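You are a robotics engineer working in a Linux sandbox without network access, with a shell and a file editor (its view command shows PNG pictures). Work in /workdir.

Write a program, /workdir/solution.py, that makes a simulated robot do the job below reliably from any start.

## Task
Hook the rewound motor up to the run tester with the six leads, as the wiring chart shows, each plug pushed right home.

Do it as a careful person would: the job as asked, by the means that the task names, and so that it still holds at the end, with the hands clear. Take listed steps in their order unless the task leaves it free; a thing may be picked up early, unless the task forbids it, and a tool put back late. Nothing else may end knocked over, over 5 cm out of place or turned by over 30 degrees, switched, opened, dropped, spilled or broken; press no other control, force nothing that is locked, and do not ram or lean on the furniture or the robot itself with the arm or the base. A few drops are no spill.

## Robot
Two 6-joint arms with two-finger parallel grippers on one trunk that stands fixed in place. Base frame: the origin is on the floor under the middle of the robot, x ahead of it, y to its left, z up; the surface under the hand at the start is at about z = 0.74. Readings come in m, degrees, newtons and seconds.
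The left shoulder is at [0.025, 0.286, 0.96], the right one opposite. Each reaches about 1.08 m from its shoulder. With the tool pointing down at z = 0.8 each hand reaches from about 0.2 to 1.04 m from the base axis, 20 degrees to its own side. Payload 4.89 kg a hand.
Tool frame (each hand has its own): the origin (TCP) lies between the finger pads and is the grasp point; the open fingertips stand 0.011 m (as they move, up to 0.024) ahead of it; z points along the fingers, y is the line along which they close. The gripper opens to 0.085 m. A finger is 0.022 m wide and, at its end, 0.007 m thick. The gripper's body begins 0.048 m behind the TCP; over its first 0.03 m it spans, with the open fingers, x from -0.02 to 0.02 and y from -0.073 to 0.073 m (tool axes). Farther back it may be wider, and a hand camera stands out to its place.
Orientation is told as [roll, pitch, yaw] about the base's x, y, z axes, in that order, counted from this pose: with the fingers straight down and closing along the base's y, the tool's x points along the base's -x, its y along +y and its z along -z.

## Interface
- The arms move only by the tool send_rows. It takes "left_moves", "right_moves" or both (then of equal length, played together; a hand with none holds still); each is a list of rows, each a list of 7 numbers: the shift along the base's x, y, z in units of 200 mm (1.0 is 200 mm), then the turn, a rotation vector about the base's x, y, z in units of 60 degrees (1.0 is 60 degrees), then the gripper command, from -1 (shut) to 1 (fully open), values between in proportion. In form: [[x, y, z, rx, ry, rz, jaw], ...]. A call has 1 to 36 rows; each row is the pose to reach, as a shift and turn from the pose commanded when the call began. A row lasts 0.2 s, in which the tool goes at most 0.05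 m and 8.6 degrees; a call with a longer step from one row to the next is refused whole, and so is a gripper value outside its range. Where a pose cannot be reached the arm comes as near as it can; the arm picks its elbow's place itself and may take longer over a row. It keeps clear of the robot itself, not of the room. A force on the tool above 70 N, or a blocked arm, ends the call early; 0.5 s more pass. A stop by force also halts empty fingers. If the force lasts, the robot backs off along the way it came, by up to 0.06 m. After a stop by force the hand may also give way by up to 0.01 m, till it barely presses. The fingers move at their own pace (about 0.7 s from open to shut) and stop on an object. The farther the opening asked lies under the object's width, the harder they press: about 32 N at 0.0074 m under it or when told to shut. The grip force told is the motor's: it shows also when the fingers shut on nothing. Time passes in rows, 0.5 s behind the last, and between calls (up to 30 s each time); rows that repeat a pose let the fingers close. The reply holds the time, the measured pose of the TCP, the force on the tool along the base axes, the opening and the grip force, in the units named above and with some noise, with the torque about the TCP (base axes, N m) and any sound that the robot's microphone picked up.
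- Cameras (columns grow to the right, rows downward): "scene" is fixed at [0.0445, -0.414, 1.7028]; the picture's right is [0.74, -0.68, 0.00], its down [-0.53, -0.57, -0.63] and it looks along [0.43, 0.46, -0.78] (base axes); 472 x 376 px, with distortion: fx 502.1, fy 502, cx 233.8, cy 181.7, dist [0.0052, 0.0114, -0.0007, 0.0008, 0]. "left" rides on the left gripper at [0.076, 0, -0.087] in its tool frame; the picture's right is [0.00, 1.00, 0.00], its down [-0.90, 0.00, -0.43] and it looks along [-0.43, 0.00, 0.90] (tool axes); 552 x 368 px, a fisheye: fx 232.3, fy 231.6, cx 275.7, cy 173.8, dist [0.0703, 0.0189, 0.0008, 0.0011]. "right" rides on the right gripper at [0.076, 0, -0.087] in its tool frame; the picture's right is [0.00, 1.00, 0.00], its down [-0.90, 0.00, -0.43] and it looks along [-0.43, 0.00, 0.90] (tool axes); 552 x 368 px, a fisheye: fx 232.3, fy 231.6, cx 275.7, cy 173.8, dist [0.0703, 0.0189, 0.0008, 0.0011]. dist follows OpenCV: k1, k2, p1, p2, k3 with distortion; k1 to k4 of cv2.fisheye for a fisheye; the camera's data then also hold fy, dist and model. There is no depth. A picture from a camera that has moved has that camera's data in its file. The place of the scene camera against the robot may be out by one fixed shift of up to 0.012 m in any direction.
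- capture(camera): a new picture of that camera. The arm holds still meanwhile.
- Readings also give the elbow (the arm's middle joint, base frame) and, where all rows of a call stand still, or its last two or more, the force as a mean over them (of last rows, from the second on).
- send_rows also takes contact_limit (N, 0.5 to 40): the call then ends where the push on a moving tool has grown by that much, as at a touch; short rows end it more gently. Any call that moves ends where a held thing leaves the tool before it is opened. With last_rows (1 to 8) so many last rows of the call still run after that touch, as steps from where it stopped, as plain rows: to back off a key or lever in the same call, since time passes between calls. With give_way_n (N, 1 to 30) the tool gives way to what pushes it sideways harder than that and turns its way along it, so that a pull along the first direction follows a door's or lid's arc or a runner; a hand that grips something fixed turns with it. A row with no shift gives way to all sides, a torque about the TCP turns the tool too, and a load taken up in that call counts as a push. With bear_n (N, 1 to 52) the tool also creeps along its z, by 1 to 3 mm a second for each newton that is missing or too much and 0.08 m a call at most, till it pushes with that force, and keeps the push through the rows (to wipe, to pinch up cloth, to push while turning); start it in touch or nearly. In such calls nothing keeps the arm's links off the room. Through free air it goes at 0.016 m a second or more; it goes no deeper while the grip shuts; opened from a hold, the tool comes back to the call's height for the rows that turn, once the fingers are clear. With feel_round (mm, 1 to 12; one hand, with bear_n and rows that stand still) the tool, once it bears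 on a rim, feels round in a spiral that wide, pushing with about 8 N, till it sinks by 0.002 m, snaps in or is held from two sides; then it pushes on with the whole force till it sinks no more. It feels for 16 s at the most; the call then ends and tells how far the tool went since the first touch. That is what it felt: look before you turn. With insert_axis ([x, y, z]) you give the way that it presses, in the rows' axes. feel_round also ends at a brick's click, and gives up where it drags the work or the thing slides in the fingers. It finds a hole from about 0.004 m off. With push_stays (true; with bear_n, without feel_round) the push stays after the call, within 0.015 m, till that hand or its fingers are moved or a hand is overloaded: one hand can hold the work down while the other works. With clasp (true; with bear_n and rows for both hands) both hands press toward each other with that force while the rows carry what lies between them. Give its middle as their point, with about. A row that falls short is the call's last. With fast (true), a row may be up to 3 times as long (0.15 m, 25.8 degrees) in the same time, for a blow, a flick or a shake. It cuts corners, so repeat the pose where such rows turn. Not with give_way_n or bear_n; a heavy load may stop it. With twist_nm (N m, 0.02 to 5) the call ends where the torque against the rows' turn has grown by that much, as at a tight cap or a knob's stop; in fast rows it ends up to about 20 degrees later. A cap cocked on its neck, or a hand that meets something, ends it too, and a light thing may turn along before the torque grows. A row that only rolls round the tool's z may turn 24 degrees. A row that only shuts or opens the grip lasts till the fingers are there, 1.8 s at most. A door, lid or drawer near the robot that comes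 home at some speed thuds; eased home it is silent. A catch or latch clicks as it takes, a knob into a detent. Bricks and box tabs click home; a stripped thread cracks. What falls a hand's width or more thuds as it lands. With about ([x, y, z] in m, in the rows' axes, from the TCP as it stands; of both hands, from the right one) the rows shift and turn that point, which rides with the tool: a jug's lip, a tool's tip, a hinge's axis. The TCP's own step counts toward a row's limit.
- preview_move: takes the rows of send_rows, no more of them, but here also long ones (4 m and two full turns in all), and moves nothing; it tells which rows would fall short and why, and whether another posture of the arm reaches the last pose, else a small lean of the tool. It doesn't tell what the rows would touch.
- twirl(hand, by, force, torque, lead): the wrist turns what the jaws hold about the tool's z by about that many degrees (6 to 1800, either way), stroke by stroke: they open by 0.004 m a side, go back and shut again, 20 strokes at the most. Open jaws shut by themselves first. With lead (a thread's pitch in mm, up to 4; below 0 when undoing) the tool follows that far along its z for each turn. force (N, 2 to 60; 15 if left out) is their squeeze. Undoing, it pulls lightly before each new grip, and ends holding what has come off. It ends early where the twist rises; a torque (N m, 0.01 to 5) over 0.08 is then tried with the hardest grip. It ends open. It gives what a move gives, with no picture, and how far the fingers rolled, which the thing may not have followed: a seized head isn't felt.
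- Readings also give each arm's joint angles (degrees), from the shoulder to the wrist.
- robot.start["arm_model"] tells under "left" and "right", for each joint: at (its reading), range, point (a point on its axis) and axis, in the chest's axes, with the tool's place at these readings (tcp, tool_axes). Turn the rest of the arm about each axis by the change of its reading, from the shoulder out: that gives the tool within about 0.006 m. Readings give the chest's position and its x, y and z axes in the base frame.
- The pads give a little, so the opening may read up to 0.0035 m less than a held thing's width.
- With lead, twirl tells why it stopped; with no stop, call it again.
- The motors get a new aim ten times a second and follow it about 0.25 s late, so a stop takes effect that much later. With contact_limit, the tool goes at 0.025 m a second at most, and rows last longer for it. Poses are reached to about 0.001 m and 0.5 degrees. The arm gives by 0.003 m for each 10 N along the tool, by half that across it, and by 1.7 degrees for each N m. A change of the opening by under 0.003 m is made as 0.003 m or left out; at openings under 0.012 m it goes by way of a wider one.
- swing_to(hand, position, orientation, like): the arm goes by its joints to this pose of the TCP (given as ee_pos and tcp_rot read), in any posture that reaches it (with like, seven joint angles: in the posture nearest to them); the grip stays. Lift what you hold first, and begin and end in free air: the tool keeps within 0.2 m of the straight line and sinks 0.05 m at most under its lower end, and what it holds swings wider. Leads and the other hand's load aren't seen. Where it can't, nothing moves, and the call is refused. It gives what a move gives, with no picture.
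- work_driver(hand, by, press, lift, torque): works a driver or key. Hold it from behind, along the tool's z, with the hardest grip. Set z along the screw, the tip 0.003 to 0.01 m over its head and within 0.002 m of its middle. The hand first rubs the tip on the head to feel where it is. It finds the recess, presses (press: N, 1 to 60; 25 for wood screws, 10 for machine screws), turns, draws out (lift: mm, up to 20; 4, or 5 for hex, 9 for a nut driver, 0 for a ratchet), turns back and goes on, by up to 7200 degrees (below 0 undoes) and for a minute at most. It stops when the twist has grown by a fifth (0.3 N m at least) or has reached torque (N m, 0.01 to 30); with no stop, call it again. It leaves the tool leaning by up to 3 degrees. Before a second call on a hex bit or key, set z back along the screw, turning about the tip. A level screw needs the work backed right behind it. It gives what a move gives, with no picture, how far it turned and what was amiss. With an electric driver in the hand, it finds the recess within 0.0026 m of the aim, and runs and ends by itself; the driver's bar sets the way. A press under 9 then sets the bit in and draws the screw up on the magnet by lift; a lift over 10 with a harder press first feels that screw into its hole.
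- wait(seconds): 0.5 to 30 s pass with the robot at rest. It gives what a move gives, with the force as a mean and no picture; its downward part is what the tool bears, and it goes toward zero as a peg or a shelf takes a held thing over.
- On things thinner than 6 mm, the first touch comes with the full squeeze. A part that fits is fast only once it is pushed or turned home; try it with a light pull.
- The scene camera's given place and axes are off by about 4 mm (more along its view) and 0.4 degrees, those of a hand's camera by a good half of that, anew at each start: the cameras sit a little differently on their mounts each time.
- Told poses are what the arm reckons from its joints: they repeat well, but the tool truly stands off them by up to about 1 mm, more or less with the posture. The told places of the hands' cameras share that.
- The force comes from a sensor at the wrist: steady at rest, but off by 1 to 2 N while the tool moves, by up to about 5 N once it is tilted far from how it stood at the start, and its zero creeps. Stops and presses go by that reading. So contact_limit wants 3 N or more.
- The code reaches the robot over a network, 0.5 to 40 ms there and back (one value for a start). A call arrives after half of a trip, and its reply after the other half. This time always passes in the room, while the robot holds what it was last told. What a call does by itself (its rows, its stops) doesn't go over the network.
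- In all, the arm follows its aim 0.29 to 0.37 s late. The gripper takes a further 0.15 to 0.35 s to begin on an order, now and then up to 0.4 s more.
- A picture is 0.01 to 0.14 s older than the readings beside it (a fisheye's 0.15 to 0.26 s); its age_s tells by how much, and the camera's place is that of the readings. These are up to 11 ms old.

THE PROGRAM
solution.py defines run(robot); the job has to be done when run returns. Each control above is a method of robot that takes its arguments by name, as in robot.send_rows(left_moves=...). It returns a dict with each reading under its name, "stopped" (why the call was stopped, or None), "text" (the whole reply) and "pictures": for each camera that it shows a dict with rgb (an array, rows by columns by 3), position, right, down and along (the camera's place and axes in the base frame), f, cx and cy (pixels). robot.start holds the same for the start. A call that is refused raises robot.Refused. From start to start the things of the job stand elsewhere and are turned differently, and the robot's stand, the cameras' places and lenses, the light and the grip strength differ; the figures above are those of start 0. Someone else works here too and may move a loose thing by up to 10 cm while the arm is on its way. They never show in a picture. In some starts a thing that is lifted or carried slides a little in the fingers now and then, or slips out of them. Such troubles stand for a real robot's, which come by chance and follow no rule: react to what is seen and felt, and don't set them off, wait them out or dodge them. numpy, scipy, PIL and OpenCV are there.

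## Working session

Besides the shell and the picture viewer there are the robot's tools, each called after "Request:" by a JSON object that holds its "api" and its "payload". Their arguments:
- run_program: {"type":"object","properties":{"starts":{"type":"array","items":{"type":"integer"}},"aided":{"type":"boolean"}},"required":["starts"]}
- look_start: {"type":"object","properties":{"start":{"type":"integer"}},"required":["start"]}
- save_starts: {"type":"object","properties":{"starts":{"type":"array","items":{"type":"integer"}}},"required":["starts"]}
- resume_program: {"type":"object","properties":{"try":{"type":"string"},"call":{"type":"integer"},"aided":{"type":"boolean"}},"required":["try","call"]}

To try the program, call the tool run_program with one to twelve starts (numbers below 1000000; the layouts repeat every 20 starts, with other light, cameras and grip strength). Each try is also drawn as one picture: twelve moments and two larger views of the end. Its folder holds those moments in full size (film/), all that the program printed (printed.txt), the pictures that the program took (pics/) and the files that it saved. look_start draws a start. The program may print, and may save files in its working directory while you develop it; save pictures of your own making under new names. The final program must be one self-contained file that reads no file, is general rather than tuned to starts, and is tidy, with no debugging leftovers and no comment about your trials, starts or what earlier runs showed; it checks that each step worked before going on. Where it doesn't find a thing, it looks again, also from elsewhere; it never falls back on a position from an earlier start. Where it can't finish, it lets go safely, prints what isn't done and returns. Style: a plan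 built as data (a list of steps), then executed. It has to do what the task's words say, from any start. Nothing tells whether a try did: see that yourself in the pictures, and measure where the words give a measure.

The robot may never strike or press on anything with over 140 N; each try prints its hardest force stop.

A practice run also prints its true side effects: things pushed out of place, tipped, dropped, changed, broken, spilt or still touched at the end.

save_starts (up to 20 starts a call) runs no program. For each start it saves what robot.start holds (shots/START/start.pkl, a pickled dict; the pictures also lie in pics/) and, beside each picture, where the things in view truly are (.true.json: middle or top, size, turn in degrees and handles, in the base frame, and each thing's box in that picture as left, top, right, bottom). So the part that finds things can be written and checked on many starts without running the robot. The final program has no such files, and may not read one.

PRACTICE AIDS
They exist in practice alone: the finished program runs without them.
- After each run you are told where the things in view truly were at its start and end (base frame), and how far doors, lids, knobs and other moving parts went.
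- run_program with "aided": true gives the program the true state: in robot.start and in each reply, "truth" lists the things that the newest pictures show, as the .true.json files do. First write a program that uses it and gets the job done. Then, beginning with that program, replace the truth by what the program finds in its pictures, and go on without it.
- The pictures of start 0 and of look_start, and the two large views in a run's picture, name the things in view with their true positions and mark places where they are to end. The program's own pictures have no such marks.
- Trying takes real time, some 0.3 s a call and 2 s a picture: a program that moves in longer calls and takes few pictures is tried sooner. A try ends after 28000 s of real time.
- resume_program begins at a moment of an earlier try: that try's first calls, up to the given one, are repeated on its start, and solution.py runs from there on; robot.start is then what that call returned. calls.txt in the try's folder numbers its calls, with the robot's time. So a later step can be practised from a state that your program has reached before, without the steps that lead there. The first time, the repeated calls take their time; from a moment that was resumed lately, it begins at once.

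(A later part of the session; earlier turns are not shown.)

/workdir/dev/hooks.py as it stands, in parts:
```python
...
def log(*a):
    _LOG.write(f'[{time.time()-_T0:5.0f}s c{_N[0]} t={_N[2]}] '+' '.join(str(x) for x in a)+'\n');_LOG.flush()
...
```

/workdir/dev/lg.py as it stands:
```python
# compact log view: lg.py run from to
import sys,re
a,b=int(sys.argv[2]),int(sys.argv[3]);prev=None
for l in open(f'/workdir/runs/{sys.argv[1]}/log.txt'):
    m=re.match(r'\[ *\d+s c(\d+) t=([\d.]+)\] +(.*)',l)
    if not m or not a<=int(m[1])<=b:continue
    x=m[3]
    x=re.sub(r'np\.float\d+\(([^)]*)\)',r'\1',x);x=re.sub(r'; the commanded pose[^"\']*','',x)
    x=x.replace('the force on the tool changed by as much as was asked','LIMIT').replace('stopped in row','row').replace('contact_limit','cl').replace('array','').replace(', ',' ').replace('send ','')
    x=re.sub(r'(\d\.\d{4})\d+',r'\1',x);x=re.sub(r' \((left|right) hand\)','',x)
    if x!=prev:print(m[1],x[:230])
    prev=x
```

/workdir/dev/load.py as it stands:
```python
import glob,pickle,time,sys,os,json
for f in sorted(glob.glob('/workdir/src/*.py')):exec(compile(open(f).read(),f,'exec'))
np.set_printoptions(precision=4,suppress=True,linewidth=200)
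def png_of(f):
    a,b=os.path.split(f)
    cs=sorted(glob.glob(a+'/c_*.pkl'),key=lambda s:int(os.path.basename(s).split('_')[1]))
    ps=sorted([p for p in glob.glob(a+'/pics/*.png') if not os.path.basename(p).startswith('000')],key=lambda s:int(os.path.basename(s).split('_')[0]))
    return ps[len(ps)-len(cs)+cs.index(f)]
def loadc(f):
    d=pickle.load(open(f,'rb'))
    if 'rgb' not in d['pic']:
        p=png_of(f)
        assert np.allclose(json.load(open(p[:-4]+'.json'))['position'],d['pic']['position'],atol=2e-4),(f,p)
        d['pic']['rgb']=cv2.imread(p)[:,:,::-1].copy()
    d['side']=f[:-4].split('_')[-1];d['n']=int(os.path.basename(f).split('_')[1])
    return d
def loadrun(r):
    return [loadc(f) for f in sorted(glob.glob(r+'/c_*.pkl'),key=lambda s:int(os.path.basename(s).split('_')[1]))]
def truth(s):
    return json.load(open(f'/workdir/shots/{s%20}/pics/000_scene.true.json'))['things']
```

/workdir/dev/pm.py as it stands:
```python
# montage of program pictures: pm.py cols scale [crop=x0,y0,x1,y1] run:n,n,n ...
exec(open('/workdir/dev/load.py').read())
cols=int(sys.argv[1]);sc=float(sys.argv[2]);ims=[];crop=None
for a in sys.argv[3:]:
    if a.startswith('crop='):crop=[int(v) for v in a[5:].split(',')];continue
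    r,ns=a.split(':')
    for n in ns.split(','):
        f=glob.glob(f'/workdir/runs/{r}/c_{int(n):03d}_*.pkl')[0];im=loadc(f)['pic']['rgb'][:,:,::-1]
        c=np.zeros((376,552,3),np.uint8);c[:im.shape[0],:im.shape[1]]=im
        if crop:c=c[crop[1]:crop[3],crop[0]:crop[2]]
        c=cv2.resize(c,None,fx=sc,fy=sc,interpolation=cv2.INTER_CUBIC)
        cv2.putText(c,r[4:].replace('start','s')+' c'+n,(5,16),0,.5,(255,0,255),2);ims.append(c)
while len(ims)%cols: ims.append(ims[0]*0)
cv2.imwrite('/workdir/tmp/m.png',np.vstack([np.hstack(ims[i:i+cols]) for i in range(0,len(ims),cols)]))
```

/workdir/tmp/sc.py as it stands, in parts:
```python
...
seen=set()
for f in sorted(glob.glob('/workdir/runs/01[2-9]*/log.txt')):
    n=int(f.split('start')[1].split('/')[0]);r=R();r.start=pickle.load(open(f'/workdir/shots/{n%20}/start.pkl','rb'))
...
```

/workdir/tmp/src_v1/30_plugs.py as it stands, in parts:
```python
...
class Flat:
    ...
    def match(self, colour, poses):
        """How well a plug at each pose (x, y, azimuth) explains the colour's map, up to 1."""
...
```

View /workdir/tmp/m.png

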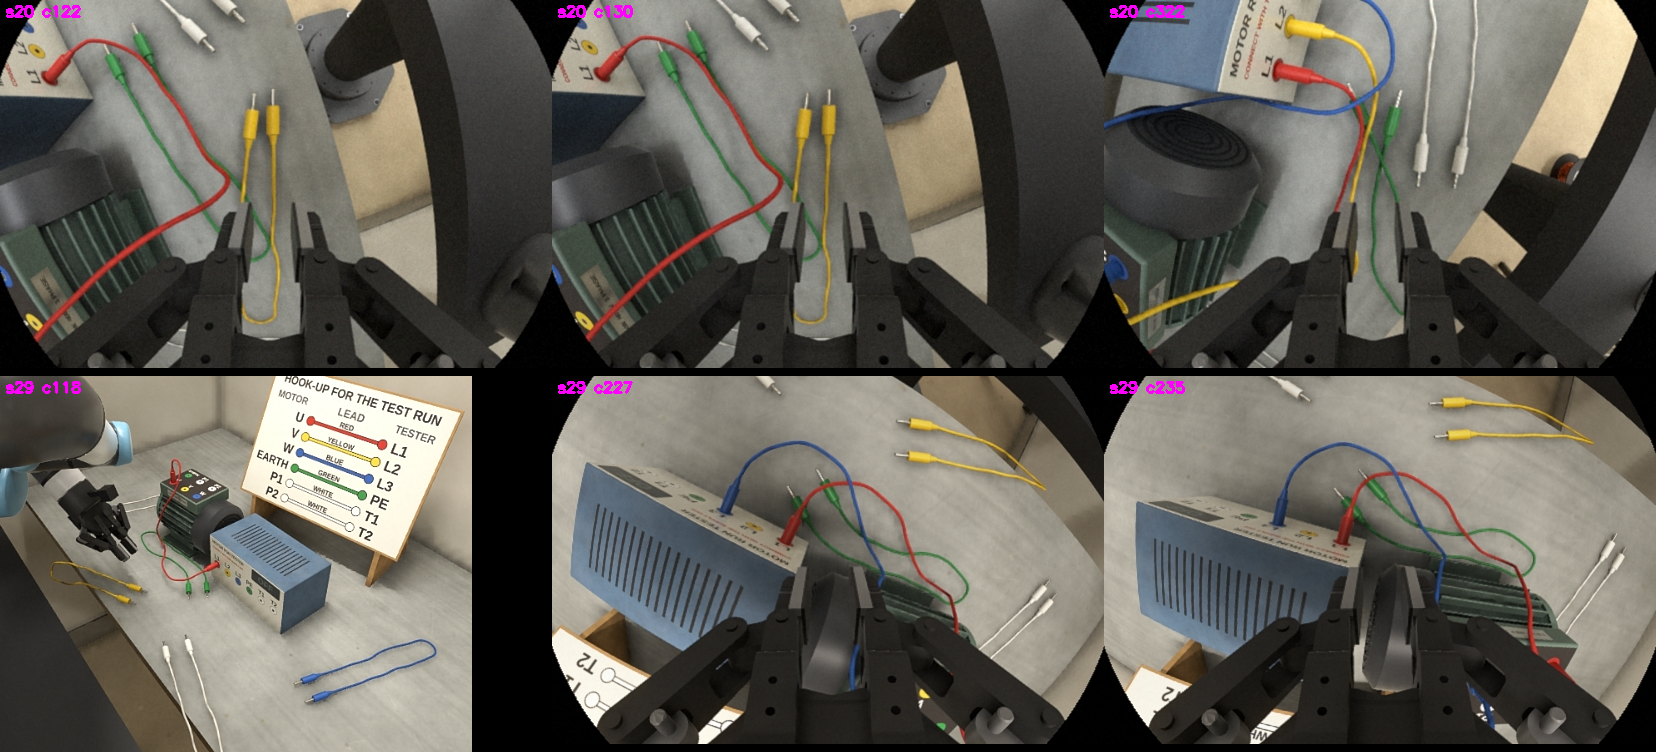

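```bash
cd /workdir; sed -i "s#runs/01\[2-9\]\*#runs/01[4-9]*#" tmp/sc.py; python tmp/sc.py;  python dev/lg.py 015_start29 225 262 | cut -c1-230 | grep -v "cap\|=====\|other end"
```

```text
20 right the arm would meet the robot's body noik
20 c480 right meet the robot's body [ 0.4426 -0.2     0.8928] [  -5.   15.  160.  218.   61. -171.] other gap 0.127 0 8 [ 0.45 -0.19  0.89  0.01] [ 0.55 -0.12  0.98  0.02] [ 34.  38.  71. 109.  90. -26.]
[[0.06, -0.42, 0.96], [0.071, -0.283, 0.96], [0.171, -0.422, 1.37], [0.206, -0.425, 0.98], [0.216, -0.298, 0.98], [0.352, -0.261, 0.984]]
20 c505 right meet the robot's body [ 0.424  -0.2533  1.0078] [  -1.  -22.  159.  192.   80. -172.] other gap 0.291 21 22 [-0.06 -0.28  1.26  0.07] [-0.02  0.15  1.3   0.07] [-45. -36.  89.  53.  90. -45.]
[[0.06, -0.42, 0.96], [0.063, -0.282, 0.96], [-0.097, -0.41, 1.355], [0.169, -0.415, 1.066], [0.171, -0.288, 1.066], [0.31, -0.275, 1.09]]
29 c117 right meet the other arm [0.3342 0.1102 0.8542] [ 63.  41.  81.  91. 125. -44.] other gap 0.004 15 18 [0.26 0.26 1.03 0.06] [0.16 0.32 0.96 0.07] [-45. -36.  89.  53.  90. -45.]
29 c126 right meet the other arm [0.3002 0.0878 0.8084] [ 62.  37.  94. 108. 118. -48.] other gap 0.014 15 18 [0.24 0.21 1.01 0.06] [0.16 0.32 0.96 0.07] [-45. -36.  89.  53.  90. -45.]
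29 c258 left meet the other arm [ 0.3049 -0.1123  0.8462] [ 63.  37.  86.  98. 116. -43.] other gap -0.009 15 19 [ 0.25 -0.24  1.04  0.06] [ 0.16 -0.32  1.06  0.07] [-59. -21.  93.  71.  90. -59.]
[[ 0.0601 -0.4201  0.96  ]
 [ 0.0704 -0.2825  0.96  ]
 [ 0.1158 -0.4173  1.3814]
 [ 0.5067 -0.4465  1.3749]
 [ 0.5161 -0.3199  1.3749]
 [ 0.6157 -0.3273  1.2748]] [[ 0.      0.      1.    ]
 [ 0.0746  0.9972  0.    ]
 [ 0.0746  0.9972  0.    ]
 [-0.0746 -0.9972  0.    ]
 [-0.9972  0.0746  0.0011]
 [-0.0011 -0.0001 -1.    ]] [[-170.  170.]
 [ -95.  112.]
 [  18.  164.]
 [ -66.  273.]
 [  18.  162.]
 [-175.  175.]] [-4.28  7.48 83.47 90.88 90.01 -4.3 ]
225 first cost None 0.0
226 R10 p=[0.482 0.0535 0.9254] r=[0.1 11.9 29.9] F=[0.1 0.8 0.5] o=0.0207  
227 shown green [(([0.4386 0.0343]) -121 0.88)]
227 grasp right 10.78 [0.4386 0.0343] -121 tilt 5 spin 0 skew -40 (0.8168 0.002)
228 R4 p=[0.4323 0.0375 0.8248] r=[-0.1 4.9 19.3] F=[0.5 0.0 0.7] o=0.0327  
229 R4 p=[0.4326 0.0389 0.7801] r=[-0.1 4.9 19.3] F=[0.2 0.5 2.0] o=0.0327  
230 R8 p=[0.4336 0.0392 0.7769] r=[-0.3 5.0 19.3] F=[0.3 0.0 3.2] o=0.0333 {'cl': 4} ["row 4: LIMIT's line as far along as the tool go"]
230 touch 12.5
231 R1 p=[0.4333 0.0393 0.777] r=[0.0 5.2 19.4] F=[0.9 -0.4 2.7] o=0.0213  
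232 R4 p=[0.433 0.039 0.8362] r=[0.1 5.2 19.4] F=[0.5 -0.2 -0.3] o=0.0213  
232 SETBACK ('green',) the fingers did not get the plug
233 first cost None 0.0
234 R6 p=[0.4909 0.0519 0.9258] r=[-0.2 12.1 19.0] F=[-0.6 -0.1 0.9] o=0.0213  
235 shown green [(([0.4386 0.0278]) -120 0.96) (([0.4676 0.0056]) -119 0.7)]
235 grasp right 8.84 [0.4386 0.0278] -120 tilt 5 spin 0 skew -40 (0.5586 0)
236 R5 p=[0.4326 0.0308 0.8247] r=[0.1 5.0 20.0] F=[0.3 -0.1 1.0] o=0.0333  
237 R4 p=[0.434 0.03 0.7811] r=[-0.1 5.0 20.0] F=[0.4 0.6 4.1] o=0.0333  
238 R8 p=[0.4351 0.03 0.7786] r=[-0.3 4.7 20.0] F=[0.3 0.2 4.6] o=0.0333 {'cl': 4} ["row 4: LIMIT's line as far along as the tool go"]
238 touch 14.2
239 R1 p=[0.4344 0.0294 0.779] r=[-0.1 4.9 20.0] F=[0.8 -0.3 5.1] o=0.0216  
240 R5 p=[0.4335 0.0297 0.8378] r=[0.1 5.0 20.1] F=[-0.6 0.1 -0.3] o=0.0213  
240 SETBACK ('green',) the fingers did not get the plug
241 first cost None 0.0
242 R6 p=[0.4916 0.0465 0.9258] r=[-0.1 12.0 20.1] F=[0.2 0.3 0.8] o=0.0213  
243 shown green [(([0.4401 0.0296]) -118 0.92) (([0.4668 0.0041]) -121 0.68)]
243 SETBACK ('green',) no plug of the lead can be taken
244 first cost None 0.0
244 SETBACK ('green',) no plug of the lead can be taken
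246 R23 p=[0.3821 0.028 0.876] r=[-0.1 11.9 179.8] F=[0.1 -0.2 0.0] o=0.0213  
247 shown green [(([0.4401 0.0298]) -118 0.91) (([0.4676 0.0053]) -120 0.75)]
247 first cost None 0.0
247 SETBACK ('green',) no plug of the lead can be taken
253 first cost 3.34 0.0
254 R24 p=[0.344 -0.5638 1.2181] r=[-0.5 0.3 15.7] F=[0.5 0.0 0.3] o=0.0213  
255 R2 p=[0.3405 -0.6197 1.2398] r=[0.2 -0.3 0.2] F=[-0.2 0.2 -0.4] o=0.0213  
256 L21 p=[0.291 -0.155 0.876] r=[0.1 11.8 -109.5] F=[-0.1 -0.3 0.2] o=0.0207  
257 shown first white [(([ 0.3493 -0.1124]) 70 0.95) (([ 0.309  -0.1022]) 68 0.95)]
257 grasp left 0.42 [ 0.309  -0.1022] 68 tilt 35 spin 0 skew 0 (0.0 0)
258 L11 p=[0.3049 -0.1123 0.8462] r=[0.2 35.2 -111.5] F=[-0.1 -1.8 -0.7] o=0.0207  ['left hand out of reach approached as far as the arm can: row 10 (row 10: the arm would meet the other arm; short by 0.02 m and 0.0 degrees)']
258 SETBACK ('first white',) the left hand did not arrive
259 first cost 3.34 0.0
260 L13 p=[0.2882 -0.1542 0.8756] r=[0.0 12.0 -111.9] F=[-0.5 -1.1 0.4] o=0.0207  
261 shown first white [(([ 0.3488 -0.1122]) 70 0.96) (([ 0.3085 -0.1024]) 68 0.96)]
261 grasp left 0.42 [ 0.3085 -0.1024] 68 tilt 35 spin 0 skew 0 (0.0 0)
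262 L11 p=[0.3048 -0.1118 0.8438] r=[-0.2 34.9 -111.9] F=[-0.4 -1.7 0.1] o=0.0207  ['left hand out of reach approached as far as the arm can: row 10 (row 10: the arm would meet the other arm; short by 0.018 m and 0.0 degrees)']
262 SETBACK ('first white',) the left hand did not arrive
```

```bash
cd /workdir; python dev/lg.py 015_start22 200 208 | cut -c1-150; python dev/lg.py 015_start20 322 330 | cut -c1-130 | grep "grasp\|touch\|o=0.01"; ls runs/015_start29/c_3[0-3]* | xargs -n1 basename | tr '\n' ' '; python dev/lg.py 015_start29 280 334 | grep "grasp\|touch" | cut -c1-130; python dev/pm.py 4 1.5 crop=150,60,410,260 015_start20:328,347,349,183 015_start22:200,206,218,239
```

```text
200 cap right
200 shown blue [(([ 0.5927 -0.4998]) -154 0.97) (([ 0.5755 -0.4638]) -154 0.97)]
200 grasp right 1.63 [ 0.5927 -0.4998] -154 tilt 55 spin 40 skew 0 (0.0 0)
201 R7 p=[0.6098 -0.4909 0.8222] r=[0.0 55.2 25.8] F=[-1.2 1.1 0.3] o=0.0216  
202 R4 p=[0.6104 -0.4922 0.7782] r=[0.0 55.1 25.3] F=[-1.0 0.7 1.2] o=0.0216  
203 R8 p=[0.6106 -0.4923 0.7622] r=[0.1 55.1 25.3] F=[-1.2 0.7 1.5] o=0.0216 {'cl': 4} ["row 8: LIMIT's line as far along as the tool go"]
203 touch -0.3
204 R1 p=[0.6105 -0.4924 0.7634] r=[0.0 55.1 25.3] F=[-1.1 0.9 0.7] o=0.0216  
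205 R1 p=[0.6102 -0.4916 0.7632] r=[0.0 55.1 25.3] F=[-1.5 0.6 0.4] o=0.012  
206 cap right
206 landing [-0.13  -0.445] 0.008
207 R3 p=[0.6099 -0.4918 0.8047] r=[-0.1 37.0 25.1] F=[-1.0 0.1 0.2] o=0.0  ['row 3: the held thing left the tool']
207 SETBACK ('blue',) the plug slipped out of the fingers
208 cap scene
322 grasp right 2.07 [ 0.4017 -0.0033] -76 tilt 45 spin 20 skew 0 (0.1706 -0.002)
325 touch 0.3
327 R1 p=[0.4003 0.0115 0.766] r=[0.2 44.8 104.3] F=[-2.4 -0.2 1.5] o=0.0116  
329 R3 p=[0.4002 0.0114 0.8257] r=[-0.2 28.0 104.2] F=[-1.7 -0.5 0.2] o=0.0116  
330 R3 p=[0.4003 0.011 0.9215] r=[-0.2 28.1 104.2] F=[-1.1 -0.2 0.2] o=0.0116  
c_304_right.pkl c_310_right.pkl c_324_scene.pkl c_326_right.pkl c_332_right.pkl c_334_right.pkl c_336_right.pkl c_338_scene.pkl 282 grasp left 0.35 [0.3852 0.4023] 167 tilt 35 spin 0 skew 0 (0.0 0)
285 touch 0.5
304 grasp right 3.98 [0.3204 0.0896] -106 tilt 35 spin 10 skew -40 (0.0118 0)
307 touch -0.3
330 brace touch 0.6
```

```bash
cd /workdir; python dev/pm.py 4 1.5 crop=150,60,410,260 015_start20:328,347,349 015_start22:206 015_start29:310,334,336 015_start22:208; cp tmp/m.png tmp/m2.png;  python dev/lg.py 015_start20 346 350 | cut -c1-300; grep -h "feel_round" runs/015_start20/log.txt | sed -n '2p;7p' | cut -c120-700
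```

```text
346 R5 p=[0.4792 -0.1198 0.8085] r=[-27.3 41.7 173.6] F=[0.8 0.7 0.2] o=0.0116  
347 cap right
348 R2 p=[0.4899 -0.1191 0.8033] r=[-27.1 41.4 173.5] F=[-8.6 -4.8 -0.7] o=0.0116 {'bear_n': 10 'feel_round': 5} ['the right tool went since the first touch: [0.0051 0.0 -0.0051]']
349 cap right
350 R5 p=[0.4636 -0.123 0.8038] r=[-27.3 41.7 173.6] F=[1.3 0.9 0.2] o=0.0116  
350 SETBACK ('green',) the plug did not go home
0, 'feel_round': 5} ['the right tool went since the first touch: [-0.0012, -0.0003, -0.0046]']
_n': 10, 'feel_round': 5} ['the right tool went since the first touch: [0.0051, 0.0, -0.0051]']
```

View /workdir/tmp/m2.png

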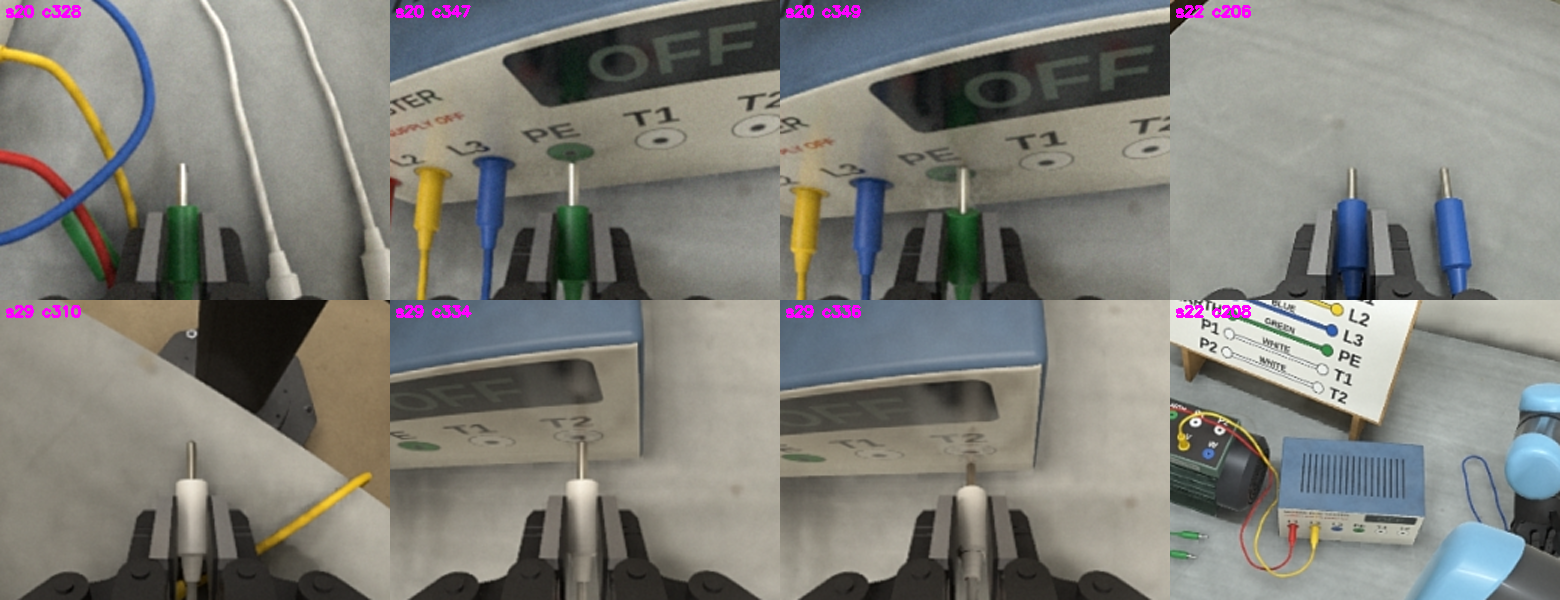

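```bash
cd /workdir; cat > dev/moved.py <<'EOF'
import sys,re,glob,numpy as np
array=np.array
for f in sorted(glob.glob(f'/workdir/runs/{sys.argv[1]}*/log.txt')):
    seen=set();o=[]
    for l in open(f):
        l=re.sub(r'(?<=\d)\s+(?=[-\d])',', ',l[l.index(']')+2:]) if False else l[l.find(']')+2:]
        if l.startswith('loose'):lo=eval(l[6:])
        m=re.match(r'shown (.*?) (\[.*)',l)
        if m and m[1] not in seen:
            seen.add(m[1]);v=eval(m[2])
            if v and lo[m[1]]:o.append('%s %.0f'%(m[1][:6],1000*min(np.linalg.norm(a[0]-b[0]) for a in v for b in lo[m[1]])))
            else:o.append(m[1]+' ?')
    print(f.split('/')[3],o)
EOF
python dev/moved.py 01[45]; grep -il "someone\|moved" runs/01*/*.txt | head; ls runs/015_start22 | grep -v "^c_"; sed -n '205,209p' runs/015_start22/calls.txt | cut -c1-200
```

```text
014_start1 ['red 1', 'yellow 1']
014_start14 ['red 2', 'yellow 1']
014_start4 ['red 1', 'yellow 0']
014_start7 ['red 1', 'yellow 1']
015_start20 ['red 1', 'yellow 1', 'blue 0', 'green 14', 'first  1', 'second 3']
015_start22 ['red 1', 'yellow 0', 'blue 1', 'green 3', 'first  3', 'second 1']
015_start29 ['red 0', 'yellow 0', 'blue 0', 'green 10', 'first  1', 'second 1']
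015_start33 ['red 1', 'yellow 1', 'blue 1', 'green 1', 'first  2', 'second 1']
calls.txt
film
film.png
log.txt
pics
printed.txt
solution.py
205 339.1 s send_rows
206 339.1 s capture
207 340.5 s send_rows
208 340.5 s capture
209 342.0 s send_rows
```

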